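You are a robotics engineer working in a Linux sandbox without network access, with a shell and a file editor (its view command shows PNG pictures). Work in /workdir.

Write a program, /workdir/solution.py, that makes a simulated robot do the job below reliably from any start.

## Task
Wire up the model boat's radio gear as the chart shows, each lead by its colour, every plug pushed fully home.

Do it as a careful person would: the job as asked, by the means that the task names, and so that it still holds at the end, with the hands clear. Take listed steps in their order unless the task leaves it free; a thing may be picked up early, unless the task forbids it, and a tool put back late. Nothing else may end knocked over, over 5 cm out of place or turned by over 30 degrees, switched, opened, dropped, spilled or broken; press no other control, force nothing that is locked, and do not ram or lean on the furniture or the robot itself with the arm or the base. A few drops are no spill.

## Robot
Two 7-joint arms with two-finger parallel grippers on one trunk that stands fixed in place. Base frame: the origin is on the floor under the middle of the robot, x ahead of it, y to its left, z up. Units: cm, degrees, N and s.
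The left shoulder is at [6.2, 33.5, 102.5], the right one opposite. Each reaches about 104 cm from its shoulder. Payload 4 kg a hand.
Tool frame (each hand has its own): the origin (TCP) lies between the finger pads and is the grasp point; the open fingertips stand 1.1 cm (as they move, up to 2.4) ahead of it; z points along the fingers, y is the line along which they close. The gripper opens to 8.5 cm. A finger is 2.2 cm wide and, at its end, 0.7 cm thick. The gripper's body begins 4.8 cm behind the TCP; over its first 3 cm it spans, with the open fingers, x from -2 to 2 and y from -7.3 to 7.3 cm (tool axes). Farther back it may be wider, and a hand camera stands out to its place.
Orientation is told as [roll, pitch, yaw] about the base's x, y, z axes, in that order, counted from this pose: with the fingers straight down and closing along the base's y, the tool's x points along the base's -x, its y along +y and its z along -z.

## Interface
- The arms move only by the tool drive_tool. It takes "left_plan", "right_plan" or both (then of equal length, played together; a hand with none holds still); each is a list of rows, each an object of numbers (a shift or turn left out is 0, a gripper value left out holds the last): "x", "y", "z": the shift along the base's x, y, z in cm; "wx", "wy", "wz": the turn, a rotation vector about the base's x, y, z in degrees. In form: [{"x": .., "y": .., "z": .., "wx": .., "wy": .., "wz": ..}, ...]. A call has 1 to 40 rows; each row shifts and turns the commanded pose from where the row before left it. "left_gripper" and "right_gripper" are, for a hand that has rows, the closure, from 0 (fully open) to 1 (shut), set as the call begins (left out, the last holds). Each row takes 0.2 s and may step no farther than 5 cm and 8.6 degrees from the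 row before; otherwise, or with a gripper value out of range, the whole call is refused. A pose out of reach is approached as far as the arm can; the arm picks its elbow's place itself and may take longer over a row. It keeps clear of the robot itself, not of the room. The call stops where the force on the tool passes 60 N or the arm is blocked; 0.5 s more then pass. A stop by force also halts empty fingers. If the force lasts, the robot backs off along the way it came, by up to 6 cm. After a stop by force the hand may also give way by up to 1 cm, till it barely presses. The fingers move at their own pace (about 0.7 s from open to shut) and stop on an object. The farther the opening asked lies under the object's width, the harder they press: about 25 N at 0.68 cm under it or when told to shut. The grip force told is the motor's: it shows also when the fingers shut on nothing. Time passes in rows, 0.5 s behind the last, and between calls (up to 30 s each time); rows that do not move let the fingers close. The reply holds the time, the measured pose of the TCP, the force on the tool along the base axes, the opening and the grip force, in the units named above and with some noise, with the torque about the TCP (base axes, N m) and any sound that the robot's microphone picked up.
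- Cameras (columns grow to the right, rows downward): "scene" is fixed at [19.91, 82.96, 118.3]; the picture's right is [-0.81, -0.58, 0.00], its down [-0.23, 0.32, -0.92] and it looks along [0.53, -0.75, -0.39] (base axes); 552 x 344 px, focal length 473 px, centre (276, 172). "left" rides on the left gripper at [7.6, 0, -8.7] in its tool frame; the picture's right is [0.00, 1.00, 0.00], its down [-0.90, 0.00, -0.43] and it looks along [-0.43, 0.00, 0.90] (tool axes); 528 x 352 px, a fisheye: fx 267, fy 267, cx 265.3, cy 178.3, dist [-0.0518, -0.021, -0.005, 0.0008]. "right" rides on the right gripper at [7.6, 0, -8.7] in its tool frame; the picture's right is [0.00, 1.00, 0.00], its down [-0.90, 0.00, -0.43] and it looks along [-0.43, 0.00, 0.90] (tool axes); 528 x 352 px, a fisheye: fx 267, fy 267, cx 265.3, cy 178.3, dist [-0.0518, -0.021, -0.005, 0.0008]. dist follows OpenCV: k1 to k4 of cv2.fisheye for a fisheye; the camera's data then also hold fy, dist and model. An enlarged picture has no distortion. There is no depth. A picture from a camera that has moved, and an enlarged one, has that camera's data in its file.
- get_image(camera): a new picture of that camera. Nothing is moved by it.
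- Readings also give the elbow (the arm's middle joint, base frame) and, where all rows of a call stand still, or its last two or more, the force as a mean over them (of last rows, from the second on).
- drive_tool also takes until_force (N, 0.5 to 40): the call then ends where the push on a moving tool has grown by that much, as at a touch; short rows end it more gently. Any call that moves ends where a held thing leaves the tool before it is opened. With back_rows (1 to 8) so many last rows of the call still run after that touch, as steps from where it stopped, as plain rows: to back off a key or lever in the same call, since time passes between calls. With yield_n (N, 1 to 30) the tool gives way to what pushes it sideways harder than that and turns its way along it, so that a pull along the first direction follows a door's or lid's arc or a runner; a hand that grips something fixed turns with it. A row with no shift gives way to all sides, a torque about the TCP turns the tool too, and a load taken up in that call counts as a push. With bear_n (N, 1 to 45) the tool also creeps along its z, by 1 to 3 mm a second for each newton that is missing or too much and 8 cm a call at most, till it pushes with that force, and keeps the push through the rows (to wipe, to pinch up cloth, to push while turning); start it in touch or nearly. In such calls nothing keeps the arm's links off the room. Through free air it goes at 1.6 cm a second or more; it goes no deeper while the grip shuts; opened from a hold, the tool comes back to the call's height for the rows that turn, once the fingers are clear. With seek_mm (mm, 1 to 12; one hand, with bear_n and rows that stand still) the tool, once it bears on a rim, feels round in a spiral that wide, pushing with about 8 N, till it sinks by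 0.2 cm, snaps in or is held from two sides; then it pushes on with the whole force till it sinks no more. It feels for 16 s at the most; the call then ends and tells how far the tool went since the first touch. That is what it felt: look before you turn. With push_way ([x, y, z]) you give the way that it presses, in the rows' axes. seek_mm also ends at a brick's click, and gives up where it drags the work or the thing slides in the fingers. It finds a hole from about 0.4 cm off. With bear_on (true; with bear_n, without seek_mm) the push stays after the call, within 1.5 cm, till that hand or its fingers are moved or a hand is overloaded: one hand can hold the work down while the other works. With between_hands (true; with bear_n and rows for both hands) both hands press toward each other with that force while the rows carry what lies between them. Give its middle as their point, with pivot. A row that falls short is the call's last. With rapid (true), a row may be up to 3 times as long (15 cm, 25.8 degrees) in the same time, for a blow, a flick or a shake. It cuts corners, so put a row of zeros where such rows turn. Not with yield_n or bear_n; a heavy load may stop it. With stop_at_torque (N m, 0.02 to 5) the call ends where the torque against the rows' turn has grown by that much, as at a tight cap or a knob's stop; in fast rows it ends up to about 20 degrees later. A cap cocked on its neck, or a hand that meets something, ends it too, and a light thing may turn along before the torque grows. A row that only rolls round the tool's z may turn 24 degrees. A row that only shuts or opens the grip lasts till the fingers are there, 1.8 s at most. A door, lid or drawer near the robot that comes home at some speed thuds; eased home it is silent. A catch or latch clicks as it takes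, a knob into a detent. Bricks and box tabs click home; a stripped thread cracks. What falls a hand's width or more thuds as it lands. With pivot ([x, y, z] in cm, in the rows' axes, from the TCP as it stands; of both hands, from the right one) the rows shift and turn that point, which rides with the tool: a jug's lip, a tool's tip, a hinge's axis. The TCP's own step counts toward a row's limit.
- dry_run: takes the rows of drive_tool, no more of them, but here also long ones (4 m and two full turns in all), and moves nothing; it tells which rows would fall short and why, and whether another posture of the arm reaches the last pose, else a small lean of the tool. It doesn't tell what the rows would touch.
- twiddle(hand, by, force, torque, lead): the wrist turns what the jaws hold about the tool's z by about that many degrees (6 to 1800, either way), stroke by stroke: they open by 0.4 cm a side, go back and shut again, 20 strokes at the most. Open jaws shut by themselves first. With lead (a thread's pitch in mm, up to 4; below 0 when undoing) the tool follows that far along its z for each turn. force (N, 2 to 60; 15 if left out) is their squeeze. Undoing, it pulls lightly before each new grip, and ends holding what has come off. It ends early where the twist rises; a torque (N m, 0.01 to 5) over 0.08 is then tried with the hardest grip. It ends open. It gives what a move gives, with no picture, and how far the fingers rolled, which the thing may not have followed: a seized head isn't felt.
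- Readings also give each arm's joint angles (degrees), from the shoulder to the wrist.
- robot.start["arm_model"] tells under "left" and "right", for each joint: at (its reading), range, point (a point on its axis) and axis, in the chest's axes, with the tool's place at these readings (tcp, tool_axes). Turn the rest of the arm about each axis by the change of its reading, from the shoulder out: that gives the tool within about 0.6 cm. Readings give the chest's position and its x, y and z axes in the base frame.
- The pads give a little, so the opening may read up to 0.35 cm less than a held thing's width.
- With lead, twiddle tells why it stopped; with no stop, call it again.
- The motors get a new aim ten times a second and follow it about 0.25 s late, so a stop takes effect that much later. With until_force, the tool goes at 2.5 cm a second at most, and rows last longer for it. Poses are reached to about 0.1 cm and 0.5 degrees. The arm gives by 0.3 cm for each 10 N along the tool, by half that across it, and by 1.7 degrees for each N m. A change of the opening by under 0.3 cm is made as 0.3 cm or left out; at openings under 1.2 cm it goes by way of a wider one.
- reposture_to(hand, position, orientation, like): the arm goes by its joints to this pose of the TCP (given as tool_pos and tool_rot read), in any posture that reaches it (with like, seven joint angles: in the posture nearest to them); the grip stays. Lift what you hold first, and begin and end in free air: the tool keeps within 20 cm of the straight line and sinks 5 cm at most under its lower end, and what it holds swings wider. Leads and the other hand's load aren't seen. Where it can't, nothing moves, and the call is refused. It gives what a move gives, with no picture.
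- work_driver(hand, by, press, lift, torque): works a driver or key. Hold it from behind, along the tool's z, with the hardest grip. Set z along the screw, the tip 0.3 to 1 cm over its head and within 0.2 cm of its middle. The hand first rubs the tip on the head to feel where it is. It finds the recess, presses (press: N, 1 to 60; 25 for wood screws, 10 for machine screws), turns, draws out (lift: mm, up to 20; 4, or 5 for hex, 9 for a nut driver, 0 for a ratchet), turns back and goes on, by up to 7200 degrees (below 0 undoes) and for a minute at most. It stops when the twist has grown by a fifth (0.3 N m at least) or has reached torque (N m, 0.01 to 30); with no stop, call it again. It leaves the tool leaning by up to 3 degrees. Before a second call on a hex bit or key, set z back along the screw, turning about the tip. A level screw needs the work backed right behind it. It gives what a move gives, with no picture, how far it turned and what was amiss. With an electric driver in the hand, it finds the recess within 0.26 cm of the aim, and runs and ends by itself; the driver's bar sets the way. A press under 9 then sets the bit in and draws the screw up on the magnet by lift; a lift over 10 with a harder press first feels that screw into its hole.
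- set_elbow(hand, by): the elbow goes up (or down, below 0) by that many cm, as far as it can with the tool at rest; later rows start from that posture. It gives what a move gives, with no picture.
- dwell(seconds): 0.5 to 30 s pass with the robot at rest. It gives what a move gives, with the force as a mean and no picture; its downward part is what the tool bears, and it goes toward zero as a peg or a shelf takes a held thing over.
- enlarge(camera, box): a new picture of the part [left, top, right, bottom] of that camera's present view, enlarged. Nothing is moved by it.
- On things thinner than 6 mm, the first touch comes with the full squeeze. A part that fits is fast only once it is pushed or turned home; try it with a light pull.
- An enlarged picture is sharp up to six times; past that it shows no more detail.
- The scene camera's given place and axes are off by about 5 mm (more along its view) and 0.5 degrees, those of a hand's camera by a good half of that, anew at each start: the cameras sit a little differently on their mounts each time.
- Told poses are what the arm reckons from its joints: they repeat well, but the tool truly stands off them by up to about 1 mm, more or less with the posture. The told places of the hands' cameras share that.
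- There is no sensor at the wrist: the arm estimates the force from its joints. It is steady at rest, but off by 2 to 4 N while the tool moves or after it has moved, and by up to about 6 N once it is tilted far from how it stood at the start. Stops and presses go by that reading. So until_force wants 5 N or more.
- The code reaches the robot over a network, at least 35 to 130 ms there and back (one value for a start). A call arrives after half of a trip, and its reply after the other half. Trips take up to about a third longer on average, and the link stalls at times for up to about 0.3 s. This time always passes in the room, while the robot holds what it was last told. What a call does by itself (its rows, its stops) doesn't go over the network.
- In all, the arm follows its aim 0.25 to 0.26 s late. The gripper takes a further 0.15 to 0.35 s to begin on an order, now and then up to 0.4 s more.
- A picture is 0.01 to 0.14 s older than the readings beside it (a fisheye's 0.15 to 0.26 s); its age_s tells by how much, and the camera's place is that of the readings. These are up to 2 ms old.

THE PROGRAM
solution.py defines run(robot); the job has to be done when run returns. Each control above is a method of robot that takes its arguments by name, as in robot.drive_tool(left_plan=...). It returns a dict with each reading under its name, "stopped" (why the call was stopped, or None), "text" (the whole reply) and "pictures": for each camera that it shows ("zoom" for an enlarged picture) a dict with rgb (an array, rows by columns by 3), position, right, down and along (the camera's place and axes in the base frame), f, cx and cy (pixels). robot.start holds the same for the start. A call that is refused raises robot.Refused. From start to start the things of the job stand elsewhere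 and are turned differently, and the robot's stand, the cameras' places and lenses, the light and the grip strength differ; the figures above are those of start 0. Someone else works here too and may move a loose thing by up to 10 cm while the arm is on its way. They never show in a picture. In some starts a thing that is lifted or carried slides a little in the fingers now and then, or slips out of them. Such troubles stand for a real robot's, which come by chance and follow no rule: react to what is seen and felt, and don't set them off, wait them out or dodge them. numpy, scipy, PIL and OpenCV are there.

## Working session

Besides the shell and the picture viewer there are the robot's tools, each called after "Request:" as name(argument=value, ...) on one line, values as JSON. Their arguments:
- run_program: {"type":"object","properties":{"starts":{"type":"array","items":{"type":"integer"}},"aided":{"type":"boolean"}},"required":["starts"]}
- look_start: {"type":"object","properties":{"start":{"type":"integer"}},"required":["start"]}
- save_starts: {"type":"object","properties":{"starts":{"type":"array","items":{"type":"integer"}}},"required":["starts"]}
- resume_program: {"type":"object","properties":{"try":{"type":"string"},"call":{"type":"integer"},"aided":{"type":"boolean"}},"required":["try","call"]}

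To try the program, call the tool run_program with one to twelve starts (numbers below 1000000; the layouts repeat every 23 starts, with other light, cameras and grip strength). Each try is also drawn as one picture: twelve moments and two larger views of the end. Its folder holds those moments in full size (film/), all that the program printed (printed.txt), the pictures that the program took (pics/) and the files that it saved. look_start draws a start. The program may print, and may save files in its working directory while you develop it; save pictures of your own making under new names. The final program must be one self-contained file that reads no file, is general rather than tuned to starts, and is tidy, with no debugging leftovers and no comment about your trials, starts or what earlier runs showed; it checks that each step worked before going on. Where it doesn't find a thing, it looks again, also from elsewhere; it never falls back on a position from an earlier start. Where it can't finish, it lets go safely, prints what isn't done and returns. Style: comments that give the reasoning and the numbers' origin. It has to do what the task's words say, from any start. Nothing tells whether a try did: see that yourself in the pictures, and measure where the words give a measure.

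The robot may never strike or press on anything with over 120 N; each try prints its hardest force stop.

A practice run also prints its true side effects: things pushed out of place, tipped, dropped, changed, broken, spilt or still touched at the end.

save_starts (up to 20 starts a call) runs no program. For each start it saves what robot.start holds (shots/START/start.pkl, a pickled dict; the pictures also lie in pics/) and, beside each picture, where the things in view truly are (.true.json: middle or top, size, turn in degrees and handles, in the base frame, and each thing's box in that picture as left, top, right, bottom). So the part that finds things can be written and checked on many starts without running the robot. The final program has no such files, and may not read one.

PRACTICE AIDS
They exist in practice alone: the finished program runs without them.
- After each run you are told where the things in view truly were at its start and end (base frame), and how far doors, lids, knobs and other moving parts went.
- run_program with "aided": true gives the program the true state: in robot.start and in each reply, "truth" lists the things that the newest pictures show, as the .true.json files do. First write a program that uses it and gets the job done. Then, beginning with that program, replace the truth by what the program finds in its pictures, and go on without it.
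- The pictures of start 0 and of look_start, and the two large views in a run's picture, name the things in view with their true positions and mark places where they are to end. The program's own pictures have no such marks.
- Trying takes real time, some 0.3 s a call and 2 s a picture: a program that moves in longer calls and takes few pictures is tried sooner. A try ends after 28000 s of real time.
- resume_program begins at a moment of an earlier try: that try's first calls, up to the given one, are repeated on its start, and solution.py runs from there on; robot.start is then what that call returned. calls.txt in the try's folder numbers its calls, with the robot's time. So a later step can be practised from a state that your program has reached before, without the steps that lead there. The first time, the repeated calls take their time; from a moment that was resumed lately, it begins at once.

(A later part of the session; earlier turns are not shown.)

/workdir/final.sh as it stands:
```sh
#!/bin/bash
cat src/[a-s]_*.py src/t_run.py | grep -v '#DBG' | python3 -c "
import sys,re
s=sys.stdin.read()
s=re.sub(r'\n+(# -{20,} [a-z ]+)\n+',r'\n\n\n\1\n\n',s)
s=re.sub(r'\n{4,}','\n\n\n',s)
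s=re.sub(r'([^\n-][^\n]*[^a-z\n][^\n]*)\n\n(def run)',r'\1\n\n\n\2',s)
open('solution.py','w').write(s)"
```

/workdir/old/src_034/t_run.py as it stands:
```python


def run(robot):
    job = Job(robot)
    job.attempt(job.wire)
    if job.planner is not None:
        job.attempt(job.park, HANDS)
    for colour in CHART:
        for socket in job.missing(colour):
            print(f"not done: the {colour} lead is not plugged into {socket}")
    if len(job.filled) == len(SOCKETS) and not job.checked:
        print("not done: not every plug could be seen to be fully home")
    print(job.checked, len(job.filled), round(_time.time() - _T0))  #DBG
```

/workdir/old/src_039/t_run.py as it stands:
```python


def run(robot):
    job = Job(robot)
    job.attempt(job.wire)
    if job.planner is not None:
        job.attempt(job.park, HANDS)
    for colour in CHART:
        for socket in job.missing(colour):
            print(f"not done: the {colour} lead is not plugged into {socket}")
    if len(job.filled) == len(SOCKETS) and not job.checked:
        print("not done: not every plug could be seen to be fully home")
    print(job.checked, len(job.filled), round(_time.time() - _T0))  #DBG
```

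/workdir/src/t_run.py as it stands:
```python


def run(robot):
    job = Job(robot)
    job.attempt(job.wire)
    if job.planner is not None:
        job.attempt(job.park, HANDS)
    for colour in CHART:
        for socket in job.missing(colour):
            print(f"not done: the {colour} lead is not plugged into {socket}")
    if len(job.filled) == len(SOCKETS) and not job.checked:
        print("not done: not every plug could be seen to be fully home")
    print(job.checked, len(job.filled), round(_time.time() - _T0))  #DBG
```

Request:
run_program(starts=[124,125,126,127,128,129,130,131,132,133,134,135])

```text
start 124: the program ran to its end; ended at 1323 s after 760 calls; force stops 0; side effects: none; picture: runs/040_start124/film.png
truly, at the start (base frame, cm): red lead middle [83.9, 14.0, 74.2]; red plug middle [74.9, 16.6, 74.6], turned -89.0 degrees; red plug middle [75.0, 11.0, 74.6], turned -89.0 degrees; orange lead middle [82.6, 27.9, 74.2]; orange plug middle [74.3, 32.1, 74.6], turned -99.0 degrees; orange plug middle [73.4, 26.7, 74.6], turned -100.0 degrees; blue lead middle [81.1, 0.7, 74.2]; blue plug middle [73.2, 5.8, 74.6], turned -106.0 degrees; blue plug middle [71.7, 0.4, 74.6], turned -106.0 degrees; yellow lead middle [81.4, -24.1, 74.2]; yellow plug middle [73.1, -19.5, 74.6], turned -102.0 degrees; yellow plug middle [71.9, -24.9, 74.6], turned -102.0 degrees; green lead middle [85.9, -41.4, 74.2]; green plug middle [79.1, -34.6, 74.6], turned -118.0 degrees; green plug middle [76.5, -39.5, 74.6], turned -118.0 degrees; white lead middle [83.0, -15.2, 74.2]
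truly, at the end (base frame, cm): red lead middle [59.8, 30.4, 80.6]; red plug middle [60.8, 22.8, 79.1], turned -80.0 degrees; red plug middle [60.8, 30.2, 79.5], turned -21.0 degrees; orange lead middle [63.6, 11.7, 82.6]; orange plug middle [60.8, 12.2, 79.1], turned -155.0 degrees; orange plug middle [60.8, 18.4, 79.1], turned -102.0 degrees; blue lead middle [62.6, 4.5, 81.1]; blue plug middle [60.8, 7.8, 79.1], turned -101.0 degrees; blue plug middle [60.8, -4.0, 79.5], turned -56.0 degrees; yellow lead middle [62.1, -1.4, 81.0]; yellow plug middle [60.8, -11.4, 78.7], turned -76.0 degrees; yellow plug middle [60.8, 3.4, 78.9], turned -17.0 degrees; green lead middle [57.6, -19.7, 80.8]; green plug middle [60.8, -15.8, 78.7], turned 152.0 degrees; green plug middle [60.8, -27.6, 79.3], turned -92.0 degrees; white lead middle [64.2, -28.7, 82.0]
setback: something is in the fingers' way
True 12 1074

start 125: the program ran to its end; ended at 1181 s after 689 calls; force stops 0; side effects: none; picture: runs/040_start125/film.png
truly, at the start (base frame, cm): red lead middle [84.8, 30.8, 74.2]; red plug middle [75.5, 31.5, 74.6], turned -77.0 degrees; red plug middle [76.8, 26.1, 74.6], turned -77.0 degrees; orange lead middle [81.5, 41.3, 74.2]; orange plug middle [72.2, 41.4, 74.6], turned -74.0 degrees; orange plug middle [73.7, 36.1, 74.6], turned -74.0 degrees; blue lead middle [81.0, 16.3, 74.2]; blue plug middle [71.6, 15.8, 74.6], turned -70.0 degrees; blue plug middle [73.6, 10.6, 74.6], turned -70.0 degrees; yellow lead middle [89.3, -13.5, 74.2]; yellow plug middle [83.0, -11.2, 74.6], turned -98.0 degrees; yellow plug middle [82.3, -16.7, 74.6], turned -98.0 degrees; green lead middle [80.5, -29.3, 74.2]; green plug middle [73.8, -22.4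, 74.6], turned -118.0 degrees; green plug middle [71.1, -27.3, 74.6], turned -119.0 degrees; white lead middle [87.0, 0.2, 74.2]
truly, at the end (base frame, cm): red lead middle [66.2, 36.8, 82.7]; red plug middle [60.8, 40.2, 79.5], turned -95.0 degrees; red plug middle [60.8, 32.8, 79.1], turned -68.0 degrees; orange lead middle [64.1, 22.5, 81.7]; orange plug middle [60.8, 22.2, 79.1], turned -138.0 degrees; orange plug middle [60.8, 28.4, 79.1], turned -64.0 degrees; blue lead middle [66.0, 13.1, 83.3]; blue plug middle [60.8, 17.8, 79.1], turned -88.0 degrees; blue plug middle [60.9, 6.0, 79.5], turned -53.0 degrees; yellow lead middle [58.7, 9.0, 81.0]; yellow plug middle [60.8, 13.4, 78.9], turned 31.0 degrees; yellow plug middle [60.8, -1.4, 78.7], turned -81.0 degrees; green lead middle [57.4, -9.8, 80.4]; green plug middle [60.8, -5.8, 78.7], turned 174.0 degrees; green plug middle [60.8, -17.6, 79.3], turned -93.0 degrees; white lead middle [63.1, -20.0, 81.8]
True 12 1005

start 126: the program ran to its end; ended at 1321 s after 753 calls; force stops 0; side effects: none; picture: runs/040_start126/film.png
truly, at the start (base frame, cm): red lead middle [87.8, 6.4, 75.7]; red plug middle [80.9, 12.6, 74.6], turned -108.0 degrees; red plug middle [79.2, 7.3, 74.6], turned -108.0 degrees; orange lead middle [76.7, 35.9, 74.2]; orange plug middle [67.7, 33.3, 74.6], turned -57.0 degrees; orange plug middle [70.8, 28.7, 74.6], turned -57.0 degrees; blue lead middle [81.7, 12.6, 74.2]; blue plug middle [72.8, 15.7, 74.6], turned -93.0 degrees; blue plug middle [72.6, 10.2, 74.6], turned -93.0 degrees; yellow lead middle [85.7, -31.1, 74.2]; yellow plug middle [76.7, -27.5, 74.6], turned -96.0 degrees; yellow plug middle [76.6, -33.1, 74.6], turned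 -94.0 degrees; green lead middle [83.6, -42.5, 74.2]; green plug middle [75.5, -37.5, 74.6], turned -105.0 degrees; green plug middle [74.1, -42.9, 74.6], turned -105.0 degrees; white lead middle [84.9, -17.2, 74.2]
truly, at the end (base frame, cm): red lead middle [64.9, 21.9, 81.3]; red plug middle [60.8, 17.8, 79.1], turned -91.0 degrees; orange lead middle [57.6, 7.7, 81.8]; orange plug middle [60.8, 13.4, 79.1], turned -106.0 degrees; orange plug middle [60.8, 7.2, 79.1], turned 44.0 degrees; blue lead middle [59.6, -6.7, 79.9]; blue plug middle [60.8, -9.0, 79.5], turned -164.0 degrees; blue plug middle [60.8, 2.7, 79.2], turned -118.0 degrees; yellow lead middle [61.8, -6.2, 80.9]; yellow plug middle [60.8, -16.4, 78.7], turned -76.0 degrees; yellow plug middle [60.8, -1.6, 78.9], turned -18.0 degrees; green lead middle [64.8, -28.3, 81.5]; green plug middle [60.8, -32.6, 79.3], turned -158.0 degrees; green plug middle [60.8, -20.8, 78.7], turned -102.0 degrees; white lead middle [64.2, -32.8, 83.6]; white plug middle [60.8, -41.2, 78.9], turned -122.0 degrees
True 12 1054

start 127: the program ran to its end; ended at 1343 s after 749 calls; force stops 0; side effects: none; picture: runs/040_start127/film.png
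truly, at the start (base frame, cm): red lead middle [86.8, 20.9, 74.2]; red plug middle [79.4, 22.6, 74.6], turned -94.0 degrees; red plug middle [79.1, 17.1, 74.6], turned -94.0 degrees; orange lead middle [80.8, 34.2, 74.2]; orange plug middle [73.8, 40.5, 74.6], turned -115.0 degrees; orange plug middle [71.5, 35.4, 74.6], turned -115.0 degrees; blue lead middle [82.1, 1.1, 74.2]; blue plug middle [76.2, 8.3, 74.6], turned -124.0 degrees; blue plug middle [73.1, 3.7, 74.6], turned -124.0 degrees; yellow lead middle [85.3, -16.8, 74.2]; yellow plug middle [76.8, -12.5, 74.6], turned -100.0 degrees; yellow plug middle [75.8, -17.9, 74.6], turned -100.0 degrees; green lead middle [82.8, -34.4, 74.2]; green plug middle [73.6, -31.5, 74.6], turned -91.0 degrees; green plug middle [73.6, -37.1, 74.6], turned -91.0 degrees; white lead middle [82.6, -8.2, 74.2]
truly, at the end (base frame, cm): red lead middle [62.4, 34.5, 82.6]; red plug middle [60.8, 27.8, 79.1], turned -73.0 degrees; red plug middle [60.9, 35.1, 79.5], turned -72.0 degrees; orange lead middle [63.7, 16.9, 83.0]; orange plug middle [60.8, 17.2, 79.1], turned -144.0 degrees; orange plug middle [60.8, 23.4, 79.1], turned -88.0 degrees; blue lead middle [65.6, 7.6, 81.2]; blue plug middle [60.8, 12.8, 79.1], turned -86.0 degrees; blue plug middle [60.8, 1.0, 79.5], turned -58.0 degrees; yellow lead middle [65.1, 1.9, 81.3]; yellow plug middle [60.8, 8.4, 78.9], turned 174.0 degrees; yellow plug middle [60.8, -6.4, 78.7], turned -85.0 degrees; green lead middle [64.4, -14.3, 83.3]; green plug middle [60.8, -22.6, 79.3], turned -88.0 degrees; green plug middle [60.8, -10.8, 78.7], turned -26.0 degrees; white lead middle [64.8, -22.7, 83.4]
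True 12 1080

start 128: the program ran to its end; ended at 1339 s after 767 calls; force stops 0; side effects: none; picture: runs/040_start128/film.png
truly, at the start (base frame, cm): red lead middle [81.9, 22.7, 74.2]; red plug middle [72.6, 21.9, 74.6], turned -68.0 degrees; red plug middle [74.7, 16.7, 74.6], turned -68.0 degrees; orange lead middle [87.4, 31.0, 74.2]; orange plug middle [81.9, 38.5, 74.6], turned -126.0 degrees; orange plug middle [78.6, 34.0, 74.6], turned -126.0 degrees; blue lead middle [81.0, 6.5, 74.2]; blue plug middle [72.5, 10.4, 74.6], turned -98.0 degrees; blue plug middle [71.8, 4.9, 74.6], turned -98.0 degrees; yellow lead middle [83.8, -24.9, 74.2]; yellow plug middle [78.2, -17.1, 74.6], turned -128.0 degrees; yellow plug middle [74.8, -21.5, 74.6], turned -128.0 degrees; green lead middle [77.9, -40.2, 74.2]; green plug middle [71.5, -33.1, 74.6], turned -121.0 degrees; green plug middle [68.6, -37.9, 74.6], turned -121.0 degrees; white lead middle [83.1, -14.2, 74.2]
truly, at the end (base frame, cm): red lead middle [64.2, 34.1, 81.6]; red plug middle [60.8, 27.8, 79.1], turned -82.0 degrees; red plug middle [60.8, 35.2, 79.5], turned -49.0 degrees; orange lead middle [63.2, 16.5, 81.7]; orange plug middle [60.9, 17.2, 79.1], turned -144.0 degrees; orange plug middle [60.8, 23.4, 79.1], turned -87.0 degrees; blue lead middle [65.9, 7.7, 83.9]; blue plug middle [60.8, 12.8, 79.1], turned -96.0 degrees; blue plug middle [60.8, 1.0, 79.5], turned -60.0 degrees; yellow lead middle [56.9, 2.8, 81.6]; yellow plug middle [60.8, 8.4, 78.9], turned 163.0 degrees; yellow plug middle [60.8, -6.4, 78.7], turned -85.0 degrees; green lead middle [64.1, -14.1, 82.1]; green plug middle [60.8, -22.6, 79.3], turned -84.0 degrees; green plug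 middle [60.8, -10.8, 78.7], turned -15.0 degrees; white lead middle [65.0, -23.1, 81.5]
setback: something is in the fingers' way
True 12 1089

start 129: the program ran to its end; ended at 1500 s after 843 calls; force stops 0; side effects: none; picture: runs/040_start129/film.png
truly, at the start (base frame, cm): red lead middle [84.5, 28.9, 74.2]; red plug middle [75.3, 26.8, 74.6], turned -60.0 degrees; red plug middle [78.1, 22.0, 74.6], turned -60.0 degrees; orange lead middle [87.6, 39.2, 74.2]; orange plug middle [79.3, 43.3, 74.6], turned -99.0 degrees; orange plug middle [78.4, 37.9, 74.6], turned -99.0 degrees; blue lead middle [81.3, 12.7, 74.2]; blue plug middle [72.2, 14.8, 74.6], turned -86.0 degrees; blue plug middle [72.6, 9.2, 74.6], turned -86.0 degrees; yellow lead middle [83.9, -17.8, 74.3]; yellow plug middle [77.1, -11.2, 74.6], turned -116.0 degrees; yellow plug middle [74.4, -16.2, 74.6], turned -115.0 degrees; green lead middle [84.1, -22.4, 74.3]; green plug middle [74.7, -20.8, 74.6], turned -86.0 degrees; green plug middle [75.4, -26.3, 74.6], turned -83.0 degrees; white lead middle [84.8, -3.8, 74.2]
truly, at the end (base frame, cm): red lead middle [64.4, 38.8, 81.7]; red plug middle [60.8, 32.8, 79.1], turned -105.0 degrees; red plug middle [60.8, 40.2, 79.5], turned -55.0 degrees; orange lead middle [64.5, 23.1, 82.1]; orange plug middle [60.8, 22.2, 79.1], turned -125.0 degrees; orange plug middle [60.8, 28.4, 79.1], turned -66.0 degrees; blue lead middle [65.8, 13.1, 82.3]; blue plug middle [60.8, 17.8, 79.1], turned -92.0 degrees; blue plug middle [60.8, 6.0, 79.5], turned -52.0 degrees; yellow lead middle [63.9, 6.4, 81.7]; yellow plug middle [60.8, -1.4, 78.7], turned -93.0 degrees; yellow plug middle [60.8, 13.4, 78.9], turned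 30.0 degrees; green lead middle [64.6, -11.8, 79.2]; green plug middle [60.8, -5.8, 78.7], turned -65.0 degrees; green plug middle [60.8, -17.6, 79.3], turned -42.0 degrees; white lead middle [58.0, -20.3, 80.0]
setback: the yellow plug cannot be reached
setback: the left hand did not get there (out of reach)
setback: the fingers did not close on the cord
True 12 1262

start 130: the program ran to its end; ended at 1483 s after 807 calls; force stops 0; side effects: none; picture: runs/040_start130/film.png
truly, at the start (base frame, cm): red lead middle [82.0, 20.1, 74.2]; red plug middle [74.9, 26.2, 74.6], turned -113.0 degrees; red plug middle [72.7, 21.1, 74.6], turned -114.0 degrees; orange lead middle [80.6, 34.8, 74.2]; orange plug middle [71.4, 36.4, 74.6], turned -82.0 degrees; orange plug middle [72.1, 30.9, 74.6], turned -82.0 degrees; blue lead middle [84.6, 6.9, 74.2]; blue plug middle [77.6, 13.2, 74.6], turned -115.0 degrees; blue plug middle [75.3, 8.2, 74.6], turned -115.0 degrees; yellow lead middle [85.8, -18.6, 74.2]; yellow plug middle [77.2, -16.3, 74.6], turned -94.0 degrees; yellow plug middle [76.8, -21.8, 74.6], turned -94.0 degrees; green lead middle [84.5, -31.1, 74.2]; green plug middle [75.5, -28.0, 74.6], turned -92.0 degrees; green plug middle [75.3, -33.5, 74.6], turned -92.0 degrees; white lead middle [83.8, -3.6, 74.2]
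truly, at the end (base frame, cm): red lead middle [65.7, 30.1, 82.2]; red plug middle [60.8, 35.2, 79.5], turned -159.0 degrees; red plug middle [60.8, 27.8, 79.1], turned -82.0 degrees; orange lead middle [66.3, 20.9, 82.6]; orange plug middle [60.8, 23.4, 79.1], turned -73.0 degrees; orange plug middle [60.8, 17.2, 79.1], turned -59.0 degrees; blue lead middle [65.3, 5.0, 81.2]; blue plug middle [60.8, 12.8, 79.1], turned -159.0 degrees; blue plug middle [60.8, 1.0, 79.5], turned -123.0 degrees; yellow lead middle [62.4, 3.7, 80.6]; yellow plug middle [60.8, -6.4, 78.7], turned -85.0 degrees; yellow plug middle [60.8, 8.4, 78.9], turned -15.0 degrees; green lead middle [64.0, -14.8, 80.3]; green plug middle [60.8, -22.6, 79.3], turned -88.0 degrees; green plug middle [60.8, -10.8, 78.7], turned -15.0 degrees; white lead middle [58.5, -23.0, 85.3]
True 12 1201

start 131: the program ran to its end; ended at 1422 s after 757 calls; force stops 0; side effects: none; picture: runs/040_start131/film.png
truly, at the start (base frame, cm): red lead middle [81.2, 22.3, 74.2]; red plug middle [72.0, 22.7, 74.6], turned -79.0 degrees; red plug middle [73.2, 17.3, 74.6], turned -72.0 degrees; orange lead middle [83.8, 31.6, 74.2]; orange plug middle [74.6, 32.9, 74.6], turned -81.0 degrees; orange plug middle [75.5, 27.5, 74.6], turned -81.0 degrees; blue lead middle [82.2, 13.3, 74.2]; blue plug middle [72.7, 13.0, 74.6], turned -73.0 degrees; blue plug middle [74.8, 7.8, 74.6], turned -68.0 degrees; yellow lead middle [88.0, -13.0, 74.3]; yellow plug middle [81.8, -5.6, 74.6], turned -92.0 degrees; yellow plug middle [81.6, -11.2, 74.6], turned -92.0 degrees; green lead middle [81.4, -24.8, 74.2]; green plug middle [71.9, -25.0, 74.6], turned -72.0 degrees; green plug middle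 [73.6, -30.3, 74.6], turned -72.0 degrees; white lead middle [82.1, -3.3, 74.2]
truly, at the end (base frame, cm): red lead middle [64.3, 34.1, 81.9]; red plug middle [60.9, 27.8, 79.1], turned -74.0 degrees; red plug middle [60.8, 35.2, 79.5], turned -55.0 degrees; orange lead middle [63.2, 24.0, 81.6]; orange plug middle [60.8, 17.2, 79.1], turned -103.0 degrees; orange plug middle [60.9, 23.4, 79.1], turned -41.0 degrees; blue lead middle [65.9, 7.5, 82.7]; blue plug middle [60.8, 12.8, 79.2], turned -110.0 degrees; blue plug middle [60.8, 1.0, 79.5], turned -53.0 degrees; yellow lead middle [64.5, -1.0, 82.0]; yellow plug middle [60.8, 8.4, 78.9], turned -99.0 degrees; yellow plug middle [60.8, -6.4, 78.7], turned -79.0 degrees; green lead middle [64.0, -14.9, 80.5]; green plug middle [60.8, -22.6, 79.3], turned -84.0 degrees; green plug middle [60.8, -10.8, 78.7], turned -26.0 degrees; white lead middle [64.9, -22.9, 83.2]
True 12 1148

start 132: the program ran to its end; ended at 1379 s after 777 calls; force stops 0; side effects: none; picture: runs/040_start132/film.png
truly, at the start (base frame, cm): red lead middle [83.1, 32.8, 74.4]; red plug middle [73.8, 32.9, 74.6], turned -73.0 degrees; red plug middle [75.3, 27.6, 74.6], turned -74.0 degrees; orange lead middle [80.2, 38.5, 74.2]; orange plug middle [72.7, 44.1, 74.6], turned -110.0 degrees; orange plug middle [70.9, 38.9, 74.6], turned -110.0 degrees; blue lead middle [81.7, 14.0, 74.2]; blue plug middle [73.5, 18.4, 74.6], turned -101.0 degrees; blue plug middle [72.4, 12.9, 74.6], turned -101.0 degrees; yellow lead middle [87.5, -7.9, 74.2]; yellow plug middle [79.7, -4.6, 74.6], turned -97.0 degrees; yellow plug middle [79.0, -10.1, 74.6], turned -97.0 degrees; green lead middle [86.5, -18.8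, 74.2]; green plug middle [76.9, -19.6, 74.6], turned -69.0 degrees; green plug middle [78.9, -24.7, 74.6], turned -69.0 degrees; white lead middle [80.7, 1.9, 74.2]
truly, at the end (base frame, cm): red lead middle [65.8, 41.4, 81.6]; red plug middle [60.8, 45.2, 79.5], turned -87.0 degrees; red plug middle [60.8, 37.8, 79.1], turned -62.0 degrees; orange lead middle [59.0, 26.4, 81.5]; orange plug middle [60.8, 33.4, 79.1], turned -58.0 degrees; orange plug middle [60.8, 27.2, 79.1], turned 35.0 degrees; blue lead middle [65.9, 17.9, 83.2]; blue plug middle [60.8, 22.8, 79.1], turned -78.0 degrees; blue plug middle [60.8, 11.0, 79.5], turned -46.0 degrees; yellow lead middle [58.1, 13.7, 81.1]; yellow plug middle [60.8, 18.4, 78.9], turned 130.0 degrees; yellow plug middle [60.8, 3.6, 78.7], turned -81.0 degrees; green lead middle [64.1, -5.0, 80.3]; green plug middle [60.8, -12.6, 79.3], turned -72.0 degrees; green plug middle [60.8, -0.8, 78.7], turned -17.0 degrees; white lead middle [64.0, -14.4, 81.0]
True 12 1151

start 133: the program ran to its end; ended at 1649 s after 912 calls; force stops 0; side effects: none; picture: runs/040_start133/film.png
truly, at the start (base frame, cm): red lead middle [81.4, 25.8, 74.3]; red plug middle [75.7, 33.0, 74.6], turned -125.0 degrees; red plug middle [72.3, 28.7, 74.7], turned -123.0 degrees; orange lead middle [80.5, 40.8, 74.2]; orange plug middle [72.3, 45.2, 74.6], turned -101.0 degrees; orange plug middle [71.2, 39.8, 74.6], turned -101.0 degrees; blue lead middle [80.5, 23.2, 74.3]; blue plug middle [71.0, 22.3, 74.7], turned -67.0 degrees; blue plug middle [73.4, 17.4, 74.7], turned -70.0 degrees; yellow lead middle [81.7, -9.1, 74.2]; yellow plug middle [72.2, -8.4, 74.6], turned -78.0 degrees; yellow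 plug middle [73.4, -13.8, 74.6], turned -78.0 degrees; green lead middle [90.5, -18.6, 74.2]; green plug middle [81.2, -16.3, 74.6], turned -87.0 degrees; green plug middle [81.4, -21.8, 74.6], turned -87.0 degrees; white lead middle [82.0, 5.3, 74.2]
truly, at the end (base frame, cm): red lead middle [64.4, 42.1, 82.3]; red plug middle [60.8, 45.2, 79.5], turned 120.0 degrees; red plug middle [60.8, 37.8, 79.1], turned 28.0 degrees; orange lead middle [64.6, 28.0, 82.0]; orange plug middle [60.8, 27.1, 79.1], turned -121.0 degrees; orange plug middle [60.8, 33.4, 79.1], turned -71.0 degrees; blue lead middle [66.1, 18.0, 82.3]; blue plug middle [60.8, 22.8, 79.1], turned -80.0 degrees; blue plug middle [60.8, 11.0, 79.5], turned -66.0 degrees; yellow lead middle [59.3, 13.4, 80.3]; yellow plug middle [60.8, 3.6, 78.7], turned -80.0 degrees; yellow plug middle [60.8, 18.4, 78.9], turned -17.0 degrees; green lead middle [64.7, -6.4, 80.2]; green plug middle [60.8, -0.8, 78.7], turned 162.0 degrees; green plug middle [60.8, -12.6, 79.3], turned -93.0 degrees; white lead middle [62.9, -11.0, 80.7]
setback: another cord is caught with the red plug
setback: another cord is caught with the red plug
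True 12 1255

start 134: the program ran to its end; ended at 1303 s after 736 calls; force stops 0; side effects: none; picture: runs/040_start134/film.png
truly, at the start (base frame, cm): red lead middle [81.9, 22.7, 74.4]; red plug middle [72.6, 22.4, 74.6], turned -71.0 degrees; red plug middle [74.2, 17.2, 74.6], turned -73.0 degrees; orange lead middle [80.5, 27.3, 74.2]; orange plug middle [75.4, 35.0, 74.6], turned -127.0 degrees; orange plug middle [71.6, 30.8, 74.6], turned -128.0 degrees; blue lead middle [82.3, 5.3, 74.2]; blue plug middle [74.8, 10.8, 74.6], turned -109.0 degrees; blue plug middle [72.9, 5.6, 74.6], turned -109.0 degrees; yellow lead middle [84.1, -20.3, 74.2]; yellow plug middle [76.1, -15.0, 74.6], turned -107.0 degrees; yellow plug middle [74.5, -20.3, 74.6], turned -107.0 degrees; green lead middle [92.9, -28.0, 74.2]; green plug middle [83.5, -26.0, 74.6], turned -60.0 degrees; green plug middle [86.3, -30.8, 74.6], turned -60.0 degrees; white lead middle [85.3, -3.7, 74.2]
truly, at the end (base frame, cm): red lead middle [64.2, 34.0, 81.6]; red plug middle [60.8, 27.8, 79.1], turned -85.0 degrees; red plug middle [60.8, 35.2, 79.5], turned -53.0 degrees; orange lead middle [63.4, 16.8, 81.9]; orange plug middle [60.7, 17.2, 79.1], turned -142.0 degrees; orange plug middle [60.8, 23.4, 79.1], turned -84.0 degrees; blue lead middle [65.8, 7.7, 84.1]; blue plug middle [60.8, 12.8, 79.1], turned -96.0 degrees; blue plug middle [60.8, 1.0, 79.5], turned -59.0 degrees; yellow lead middle [58.0, 3.2, 80.3]; yellow plug middle [60.8, 8.4, 78.9], turned -171.0 degrees; yellow plug middle [60.8, -6.4, 78.7], turned -84.0 degrees; green lead middle [63.3, -16.3, 80.0]; green plug middle [60.8, -10.8, 78.7], turned 130.0 degrees; green plug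 middle [60.8, -22.6, 79.3], turned -105.0 degrees; white lead middle [63.7, -24.9, 82.8]
True 12 1069

start 135: the program ran to its end; ended at 1276 s after 709 calls; force stops 0; side effects: none; picture: runs/040_start135/film.png
truly, at the start (base frame, cm): red lead middle [84.6, 21.0, 74.2]; red plug middle [75.6, 23.4, 74.6], turned -88.0 degrees; red plug middle [75.8, 17.9, 74.6], turned -88.0 degrees; orange lead middle [88.7, 35.9, 74.2]; orange plug middle [79.3, 35.5, 74.6], turned -70.0 degrees; orange plug middle [81.2, 30.3, 74.6], turned -71.0 degrees; blue lead middle [80.9, 8.1, 74.2]; blue plug middle [71.6, 9.2, 74.6], turned -80.0 degrees; blue plug middle [72.6, 3.8, 74.6], turned -80.0 degrees; yellow lead middle [80.9, -10.3, 74.2]; yellow plug middle [71.9, -13.6, 74.6], turned -53.0 degrees; yellow plug middle [75.3, -18.0, 74.6], turned -53.0 degrees; green lead middle [86.4, -31.8, 74.2]; green plug middle [76.8, -31.7, 74.6], turned -74.0 degrees; green plug middle [78.4, -37.0, 74.6], turned -74.0 degrees; white lead middle [86.7, -3.9, 74.8]
truly, at the end (base frame, cm): red lead middle [64.0, 34.3, 81.6]; red plug middle [60.8, 27.8, 79.1], turned -72.0 degrees; red plug middle [60.8, 35.2, 79.5], turned -55.0 degrees; orange lead middle [58.0, 16.8, 82.3]; orange plug middle [60.8, 23.4, 79.1], turned -70.0 degrees; orange plug middle [60.9, 17.2, 79.1], turned 41.0 degrees; blue lead middle [64.5, 5.8, 80.1]; blue plug middle [60.8, 12.8, 79.1], turned -98.0 degrees; blue plug middle [60.8, 1.0, 79.5], turned 9.0 degrees; yellow lead middle [60.6, 3.0, 81.3]; yellow plug middle [60.8, -6.4, 78.7], turned -80.0 degrees; yellow plug middle [60.8, 8.4, 78.9], turned -16.0 degrees; green lead middle [64.0, -14.8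, 80.4]; green plug middle [60.8, -22.6, 79.3], turned -81.0 degrees; green plug middle [60.8, -10.8, 78.7], turned -23.0 degrees; white lead middle [65.0, -22.8, 83.0]
True 12 1061
```

```bash
cd /workdir; for s in 124 125 126 127 128 129 130 131 132 133 134 135; do echo $s; grep "seats" runs/040_start$s/log.txt | sed "s/'[A-Z ]*': //g"; done; ./final.sh; python3 v/ends.py 040 126,131,127 blue 300 6; cp v/a.png v/b.png; python3 v/ends.py 039 112,116,118 blue 300 6; python3 -c "
import cv2,numpy as np
cv2.imwrite('v/a.png',np.vstack([cv2.imread('v/b.png'),cv2.imread('v/a.png')]))"
```

```text
124
[740]   seats left {(0.15, 0.45), (0.12, 0.45), (0.12, 0.46), (0.15, 0.49), (0.15, 0.52), (0.12, 0.54)}
[757]   seats right {(-0.12, 0.49), (-0.15, 0.47), (-0.12, 0.55), (-0.18, 0.55), (-0.12, 0.54), (-0.15, 0.59)}
125
[671]   seats left {(0.09, 0.52), (0.09, 0.46), (0.06, 0.5), (0.09, 0.5), (0.06, 0.62), (0.09, 0.64), (0.09, 0.45)}
[686]   seats right {(-0.18, 0.56), (-0.12, 0.51), (-0.06, 0.64), (-0.18, 0.54), (-0.09, 0.62)}
126
[731]   seats left {(0.06, 0.46), (0.09, 0.46), (0.09, 0.48), (0.06, 0.52), (0.15, 0.68)}
[750]   seats right {(-0.06, 0.57), (-0.12, 0.49), (-0.12, 0.58), (-0.12, 0.57), (-0.12, 0.58), (-0.15, 0.51), (-0.21, 0.6)}
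127
[731]   seats left {(0.12, 0.42), (0.12, 0.41), (0.09, 0.43), (0.12, 0.52), (0.12, 0.54), (0.12, 0.57), (0.09, 0.51)}
[746]   seats right {(-0.12, 0.52), (-0.15, 0.47), (-0.12, 0.52), (-0.18, 0.53), (-0.15, 0.55)}
128
[745]   seats right {(-0.0, 0.55), (-0.09, 0.53), (-0.03, 0.58), (-0.09, 0.52), (-0.03, 0.54)}
[764]   seats left {(0.09, 0.45), (0.12, 0.42), (0.15, 0.44), (0.12, 0.48), (0.12, 0.58), (0.12, 0.47), (0.06, 0.54)}
129
[824]   seats left {(-0.03, 0.55), (-0.0, 0.45), (-0.03, 0.52), (0.03, 0.58), (-0.0, 0.64), (0.03, 0.58), (-0.0, 0.54)}
[839]   seats right {(-0.18, 0.47), (-0.12, 0.5), (-0.09, 0.47), (-0.09, 0.52), (-0.03, 0.53)}
130
[789]   seats left {(0.09, 0.49), (0.12, 0.43), (0.12, 0.47), (0.15, 0.55), (0.12, 0.62), (0.15, 0.62), (0.18, 0.57)}
[804]   seats right {(-0.06, 0.57), (-0.12, 0.51), (-0.06, 0.63), (-0.12, 0.5), (-0.12, 0.61)}
131
[735]   seats right {(-0.12, 0.53), (-0.15, 0.54), (-0.06, 0.56), (-0.12, 0.59), (-0.03, 0.61)}
[754]   seats left {(0.09, 0.49), (0.21, 0.4), (0.15, 0.39), (0.12, 0.56), (0.18, 0.53), (0.12, 0.63), (0.12, 0.58)}
132
[761]   seats left {(0.03, 0.54), (0.09, 0.49), (0.06, 0.53), (0.09, 0.6), (0.09, 0.55), (0.09, 0.63), (0.12, 0.56), (0.12, 0.6)}
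[774]   seats right {(-0.15, 0.54), (-0.15, 0.52), (-0.09, 0.53), (-0.09, 0.45)}
133
[896]   seats left {(-0.0, 0.5), (-0.0, 0.45), (-0.0, 0.53), (0.06, 0.54), (0.06, 0.6), (-0.0, 0.63), (0.06, 0.54), (0.09, 0.56)}
[909]   seats right {(-0.12, 0.62), (-0.12, 0.52), (-0.09, 0.51), (-0.12, 0.59)}
134
[714]   seats right {(-0.12, 0.53), (-0.12, 0.5), (-0.09, 0.56), (-0.09, 0.49), (-0.06, 0.59)}
[733]   seats left {(0.06, 0.5), (0.12, 0.44), (0.09, 0.49), (0.06, 0.59), (0.06, 0.64), (0.09, 0.62), (0.06, 0.53)}
135
[687]   seats right {(-0.12, 0.56), (-0.12, 0.53), (-0.06, 0.54), (-0.12, 0.55), (-0.09, 0.59)}
[706]   seats left {(0.12, 0.46), (0.06, 0.44), (0.09, 0.46), (0.12, 0.55), (0.09, 0.49), (0.06, 0.62), (0.09, 0.53)}
start126 -0.01 +0.01 +0.01 -0.01 +0.07 -0.09 -0.03 +0.00 +0.00 +0.00 +0.00 +0.06
start131 -0.03 +0.09 +0.03 +0.00 +0.06 +0.00 +0.00 +0.06 -0.03 +0.03 -0.06 -0.03
start127 +0.00 +0.00 -0.03 +0.00 +0.00 +0.00 -0.03 -0.01 -0.04 +0.01 -0.01 +0.01
start112 +0.00 +0.00 +0.00 +0.00 +0.09 +0.03 +0.03 -0.01 -0.04 +0.04 -0.01 +0.01
start116 +0.00 +0.06 -0.03 +0.00 +0.00 +0.03 -0.03 +0.00 +0.00 +0.03 -0.06 +0.00
start118 -0.04 -0.01 -0.01 +0.04 +0.01 +0.01 +0.04 +0.00 -0.03 +0.03 +0.00 +0.00
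```

View /workdir/v/a.png

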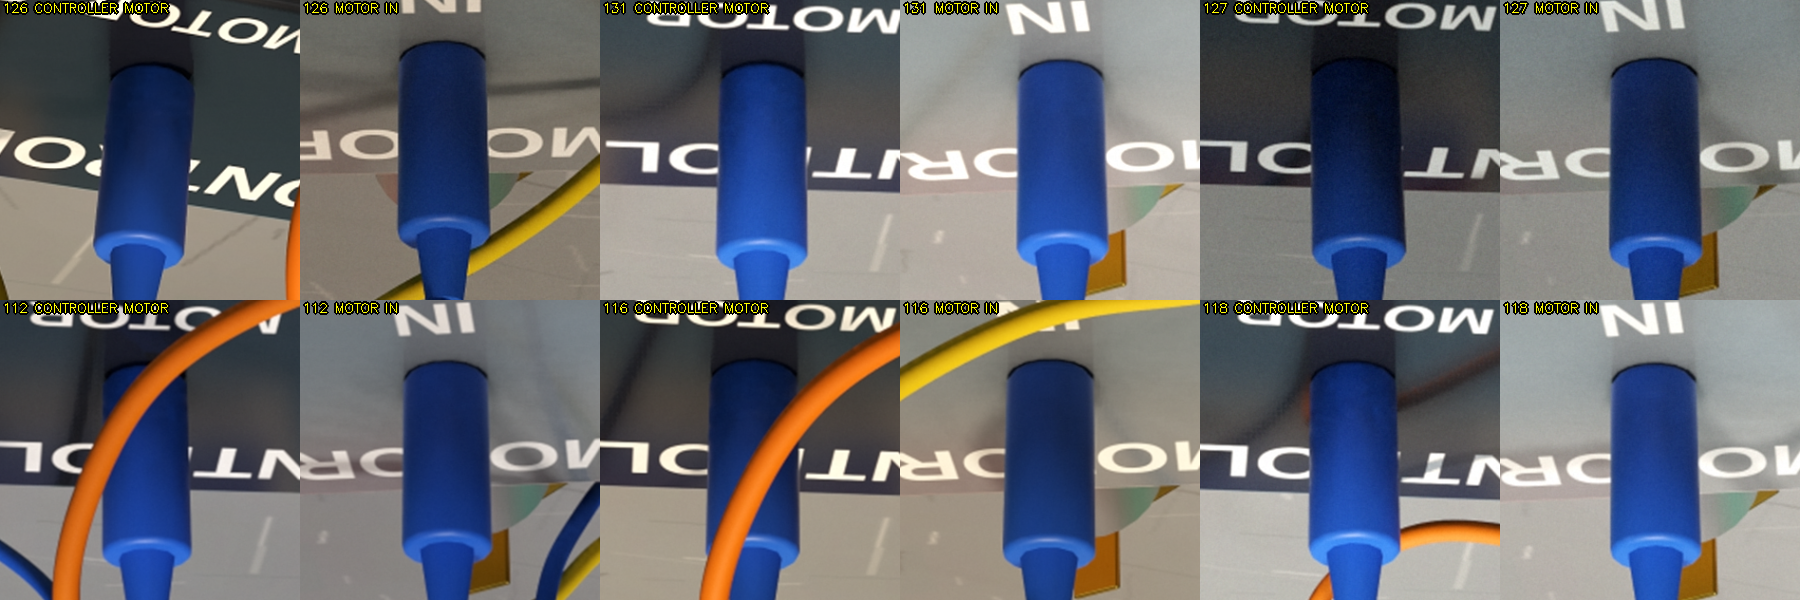

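```bash
cd /workdir && cat ev.sh; ./ev.sh 040_start129 150 | grep -n -B6 -A6 SETBACK | cut -c1-170 | head -70; ./ev.sh 040_start133 150 | grep -B3 -A3 SETBACK | cut -c1-170
```

```text
#!/bin/bash
# ev.sh run : events
grep -v '^  <' runs/$1/log.txt | grep -E "CONNECT|SHIFT|LAYOUT|WAIT|REPLUG|SETBACK|FETCH|NEARER|UNSEEN|POP|flipped|trouble|pinch|shoulder|INSPECT" | sed 's/\[(\[.*//; s/   */ /g; s/\[ /[/g' | cut -c1-${2:-125}
5-[214] CONNECT red BATTERY OUT left [76.44 21.83 74.68 118.21 0. ] 14 []
6-[251] CONNECT green RECEIVER RUDDER right [75.03 -20.92 74.68 364.07 0. ] 0 []
7-[298] CONNECT green SERVO IN right [75.38 -22.97 74.68 108.72 0. ] 14 []
8-[334] CONNECT yellow RECEIVER SPEED right [76.14 -10.37 74.68 268.77 0. ] 14 []
9-[376] LAYOUT RECEIVER SPEED [77.24 9.03 74.68 -147.33 0. ]
10-[431] FETCH yellow [75.99 7.01 74.68 222.08 0. ] 10
11:[431] SETBACK the yellow plug cannot be reached
12-[437] CONNECT yellow CONTROLLER SIGNAL left [75.99 6.99 74.68 222.22 0. ] 14 []
13-[479] SHIFT white left [75.67 -1.3 74.68 328.13 0. ] -12 to [75.25 6.2 74.68 328.13 0. ]
14-[499] CONNECT white RECEIVER LIGHT left [75.2 6.29 74.97 328.3 13.51] 0 []
15-[581] trouble: the white plug does not go into RECEIVER LIGHT
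16:[583] SETBACK the left hand did not get there (out of reach)
17-[592] FETCH white [74.2 6.94 74.68 340.19 0. ] 21
18-[598] pinch left [77.55 5.97 74.72 -14.33 0. ] -10 [-0.41 0. 1.86] to [75.22 14.45 74.68 340.19 0. ]
19:[603] SETBACK the fingers did not close on the cord
20-[611] CONNECT white RECEIVER LIGHT left [74.18 6.48 74.68 337.99 0. ] -4 []
21-[673] CONNECT white MAST LIGHT IN right [76.47 2.86 74.68 253.42 0. ] 18 []
22-[728] CONNECT orange FUSE OUT left [78.28 37.84 74.68 -8.11 0. ] -4 []
23-[777] CONNECT orange CONTROLLER POWER left [77.18 42.71 74.68 238.67 0. ] 14 []
24-[840] INSPECT proud set() hidden set()
25-[840] INSPECT set()
[679] CONNECT red FUSE IN left [72.45 28.69 74.62 275.29 0. ] -8 []
[731] CONNECT red BATTERY OUT left [72.2 28.57 74.96 211.4 16.33] 14 []
[743] trouble: another cord is caught with the red plug
[743] SETBACK another cord is caught with the red plug
[752] CONNECT red BATTERY OUT left [72.33 28.57 75.02 210.49 19.64] 14 []
[764] trouble: another cord is caught with the red plug
[764] SETBACK another cord is caught with the red plug
[779] LAYOUT FUSE IN [77.34 27.19 74.62 147.35 0. ]
[827] FETCH red [74.51 28.24 74.62 117.85 0. ] 10
[833] pinch left [72.35 33.06 74.6 284.76 0. ] 0 [-0.45 0. 1.81] to [78.34 28.68 74.62 152.61 0. ]
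```

```bash
cd /workdir && cat seg.sh; ./seg.sh 040_start129 519 584 170 | grep -v "^  <" ; ./seg.sh 040_start129 581 584 220; python3 pv.py 6 250 040_start129 520 525 530 540 545 555 560 570 575 585 587 589
```

```text
#!/bin/bash
# seg.sh run from to [width]: log between call numbers, compact
awk -v a=$2 -v b=$3 '{match($0,/[0-9]+/); n=substr($0,RSTART,RLENGTH)+0; if(n>=a&&n<=b)print}' runs/$1/log.txt | grep -v "^\[[0-9]*\]    \(red\|orange\|blue\|yellow\|green\|white\) " | sed -E 's/ J \[.*\] el [0-9]*//; s/> [0-9.]+ drive /> /; s/stopped in row [0-9]+ \([a-z]+ hand\): (the force on the tool changed.*)?/STOP /; s/ +/ /g; s/\[ /[/g; s/, /,/g' | cut -c1-${4:-130}
 <519> l n=3 [66.23,-3.77,80.18] [0.5,41.0,-179.2] F [10.4,-1.2,1.0] g 1.28 26.1 
 <520> l n=3 [66.1,-3.75,80.27] [0.6,41.1,-179.1] F [11.8,-2.1,2.3] g 1.28 26.1 
[520] swivel 1.9 0.04 [14.5 -1.4 1.7]
 <521> l n=5 [67.62,-3.73,80.33] [0.1,39.7,-179.6] F [-2.9,-1.6,-0.4] g 1.28 26.0 
[522] hold 0.66 [-0.58 0.05 1.8 ] 12.0 => [-0.54 0.05 1.72] 4.9 
 <523> l n=6 [67.94,-3.83,87.97] [0.1,40.2,-179.7] F [-1.3,-1.5,-0.4] g 1.28 25.6 
[523] wall [4.2 -9.8 2.55] 0 40
 <524> l n=8 [67.3,-8.42,88.54] [-0.7,59.8,144.8] F [-3.8,-0.7,-0.6] g 1.28 25.7 
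 <525> l n=8 [67.45,-3.76,88.33] [0.1,39.9,-179.9] F [-2.7,0.3,-2.3] g 1.28 25.5 
 <526> l n=20 [66.68,-3.79,80.21] [0.1,40.4,-179.8] F [-2.9,-1.6,-1.1] g 1.28 25.7 
 <527> l n=1 [66.7,-3.79,80.21] [0.0,40.4,-179.8] F [-2.9,-1.7,-1.1] g 1.28 26.1 
 <528> l n=3 [66.19,-3.73,80.19] [0.1,40.4,-179.8] F [-1.8,-1.4,0.5] g 1.28 25.6 
 <529> l n=3 [66.15,-3.71,80.19] [0.0,40.5,-179.8] F [-0.4,-1.0,-0.3] g 1.28 25.9 
 <530> l n=3 [66.14,-3.69,80.21] [0.1,40.8,-179.7] F [1.9,-1.9,-1.4] g 1.28 26.2 
 <531> l n=3 [66.12,-3.68,80.23] [0.2,41.0,-179.7] F [2.7,-2.3,-2.1] g 1.28 25.7 
 <532> l n=3 [66.13,-3.67,80.25] [0.2,40.8,-179.4] F [3.4,-0.6,-1.7] g 1.28 25.9 
 <533> l n=3 [66.11,-3.67,80.26] [0.3,41.0,-179.4] F [5.0,-1.0,-2.2] g 1.28 25.1 
 <534> l n=3 [66.07,-3.69,80.29] [0.3,41.1,-179.3] F [6.9,-0.6,-1.7] g 1.28 25.7 
[534] swivel 1.24 0.04 [9.8 1.1 -0.6]
 <535> l n=5 [67.9,-3.75,80.85] [0.2,40.1,-179.6] F [-1.6,-1.6,-0.5] g 1.28 25.5 
[536] hold 0.64 [-0.53 0.05 1.79] 12.0 => [-0.53 0.06 1.73] 5.7 
 <537> l n=6 [67.47,-3.75,88.28] [0.1,40.1,-179.6] F [-2.4,-2.1,-0.7] g 1.28 25.5 
[537] wall [4.2 -9.8 2.55] 0 40
 <538> l n=8 [67.28,-8.45,88.61] [-0.4,60.0,145.1] F [-4.7,-2.7,-1.0] g 1.28 25.7 
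 <539> l n=8 [67.48,-3.7,88.35] [0.0,40.1,180.0] F [-1.9,-0.5,-1.8] g 1.28 25.8 
 <540> l n=20 [66.78,-3.78,80.2] [0.0,40.1,-179.5] F [-3.8,0.1,0.2] g 1.28 25.9 
 <541> l n=1 [66.79,-3.78,80.18] [0.0,40.1,-179.5] F [-3.8,0.0,0.3] g 1.28 26.1 
 <542> l n=3 [66.24,-3.7,80.22] [0.0,40.1,-179.5] F [-2.7,-0.6,-0.1] g 1.28 26.2 
 <543> l n=3 [66.16,-3.7,80.25] [0.1,40.2,-179.5] F [-0.5,0.7,-0.8] g 1.28 25.8 
 <544> l n=3 [66.16,-3.69,80.25] [0.1,40.1,-179.4] F [1.4,-1.2,-0.2] g 1.28 26.5 
 <545> l n=3 [66.14,-3.68,80.26] [0.1,40.3,-179.4] F [2.6,-1.5,-0.4] g 1.28 25.9 
[545] swivel 0.94 0.05 [6.4 -1.5 -0.7]
 <546> l n=5 [68.21,-3.71,80.78] [0.0,39.7,-179.5] F [-0.7,-0.6,-0.1] g 1.28 25.6 
[547] hold 0.66 [-0.52 0.06 1.79] 12.0 => [-0.55 0.04 1.73] 6.0 
 <548> l n=6 [67.44,-3.74,88.39] [0.1,39.9,-179.5] F [-2.2,-1.3,-0.5] g 1.28 25.8 
 <549> l n=8 [67.31,-8.45,88.68] [0.0,60.2,145.1] F [-5.8,-1.1,0.0] g 1.28 26.0 
 <550> l n=7 [61.32,-9.95,87.99] [-0.8,82.5,167.5] F [-3.8,-2.5,1.1] g 1.28 25.7 
[551] hold 0.64 [-0.55 0.04 1.73] 6.0 => [-0.51 0.03 1.73] 5.6 
[551] wall [4.2 -9.8 2.55] 0 40
 <552> l n=9 [67.5,-3.79,88.39] [0.1,40.0,-179.5] F [-3.4,0.9,-0.5] g 1.28 26.0 
 <553> l n=20 [66.76,-3.8,80.0] [0.0,40.1,179.9] F [-1.3,-0.1,-0.6] g 1.28 25.9 
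 <554> l n=1 [66.77,-3.79,80.0] [0.0,40.0,180.0] F [-1.3,-0.1,-0.7] g 1.28 25.7 
 <555> l n=3 [66.25,-3.78,80.02] [0.0,40.1,179.9] F [-3.8,0.4,-1.5] g 1.28 26.0 
 <556> l n=3 [66.14,-3.79,80.07] [0.1,40.1,180.0] F [-3.2,-0.4,-1.1] g 1.28 26.5 
[556] swivel 0.69 0.04 [-1.9 -0.3 -0.4]
 <557> l n=5 [68.5,-3.77,80.63] [0.0,40.0,180.0] F [-3.2,-0.7,-0.7] g 1.28 25.8 
[558] hold 0.74 [-0.5 0.03 1.78] 12.0 => [-0.49 0.04 1.73] 5.9 
 <559> l n=6 [67.42,-3.77,88.38] [0.1,40.1,-179.6] F [-3.0,-3.0,-0.5] g 1.28 26.0 
[559] wall [4.2 -9.8 2.55] 0 40
 <560> l n=8 [67.3,-8.42,88.53] [-0.6,60.0,144.7] F [-3.5,-2.0,-0.5] g 1.28 26.1 
 <561> l n=8 [67.44,-3.79,88.37] [0.0,39.9,-179.3] F [-2.3,-1.0,-0.2] g 1.28 26.1 
 <562> l n=20 [66.72,-3.79,80.08] [0.0,39.9,-179.9] F [-3.0,-1.7,-0.7] g 1.28 25.8 
 <563> l n=1 [66.72,-3.79,80.07] [0.0,39.9,-179.8] F [-3.0,-1.7,-0.6] g 1.28 25.7 
 <564> l n=3 [66.27,-3.8,80.08] [0.0,39.9,-179.9] F [-1.6,1.7,0.4] g 1.28 25.5 
 <565> l n=3 [66.16,-3.79,80.06] [0.0,40.0,-179.8] F [-0.9,1.0,-2.6] g 1.28 26.1 
 <566> l n=3 [66.14,-3.79,80.06] [0.1,40.2,-179.8] F [1.9,0.3,-3.2] g 1.28 25.8 
 <567> l n=3 [66.12,-3.77,80.08] [0.1,40.4,-179.7] F [3.5,-0.2,-3.3] g 1.28 26.0 
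[567] swivel 0.91 0.05 [6.5 1.5 -2.7]
 <568> l n=5 [68.23,-3.77,80.61] [0.0,39.9,-179.8] F [-3.5,-0.9,-3.0] g 1.28 25.8 
[569] hold 0.71 [-0.48 0.04 1.78] 12.0 => [-0.49 0.07 1.73] 6.1 
 <570> l n=6 [67.42,-3.81,88.34] [0.0,40.0,-179.9] F [-1.9,-0.5,-0.3] g 1.28 25.7 
 <571> l n=8 [67.31,-8.41,88.59] [0.1,60.2,145.2] F [-5.6,-2.9,-0.3] g 1.28 25.3 
 <572> l n=7 [61.32,-9.91,87.97] [0.5,82.3,168.9] F [-5.1,-2.6,0.4] g 1.28 25.6 
[573] hold 0.62 [-0.49 0.07 1.73] 6.1 => [-0.49 0.05 1.73] 5.6 
[573] wall [4.2 -10.5 2.55] 0 40
 <574> l n=9 [67.44,-4.44,88.33] [-0.1,40.0,180.0] F [-4.0,-0.1,-0.1] g 1.28 25.4 
 <575> l n=20 [66.75,-4.51,80.01] [-0.1,40.1,180.0] F [-2.5,0.6,0.2] g 1.28 25.3 
 <576> l n=1 [66.76,-4.5,80.0] [-0.1,40.0,180.0] F [-2.4,0.5,0.3] g 1.28 25.7 
 <577> l n=3 [66.21,-4.5,80.01] [-0.1,40.1,180.0] F [-2.1,0.3,-1.1] g 1.28 25.7 
 <578> l n=3 [66.12,-4.47,79.98] [0.0,40.2,-179.9] F [-0.1,-0.6,-0.3] g 1.28 25.1 
[578] swivel 0.68 0.04 [2.3 -1.1 -0.6]
 <579> l n=5 [68.44,-4.49,80.6] [-0.1,40.0,180.0] F [-1.9,-1.5,-2.7] g 1.28 24.9 
[580] hold 0.71 [-0.48 0.05 1.78] 12.0 => [-0.5 0.04 1.73] 6.1 
 <581> l n=6 [67.4,-4.37,88.29] [0.1,39.8,-179.5] F [-3.8,-0.8,-0.4] g 1.28 25.7 
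[581] trouble: the white plug does not go into RECEIVER LIGHT
 <582> l n=10 [67.41,-4.41,95.96] [0.1,12.3,-179.4] F [-2.4,-0.9,0.8] g 1.28 25.7 
 <583> l n=12 [73.45,8.85,94.78] [-0.1,4.6,157.0] F [-1.9,0.5,-0.2] g 1.28 25.6 
[583] SETBACK the left hand did not get there (out of reach)
 <584> l n=1 [73.45,8.85,94.78] [-0.1,4.6,157.0] F [-2.0,0.5,-0.1] g 2.55 0.0 ['heard: thud']
 <581> l n=6 [67.4,-4.37,88.29] [0.1,39.8,-179.5] F [-3.8,-0.8,-0.4] g 1.28 25.7 
[581] trouble: the white plug does not go into RECEIVER LIGHT
 <582> l n=10 [67.41,-4.41,95.96] [0.1,12.3,-179.4] F [-2.4,-0.9,0.8] g 1.28 25.7 
 <583> l n=12 [73.45,8.85,94.78] [-0.1,4.6,157.0] F [-1.9,0.5,-0.2] g 1.28 25.6 
[583] SETBACK the left hand did not get there (out of reach)
 <584> l n=1 [73.45,8.85,94.78] [-0.1,4.6,157.0] F [-2.0,0.5,-0.1] g 2.55 0.0 ['heard: thud']
```

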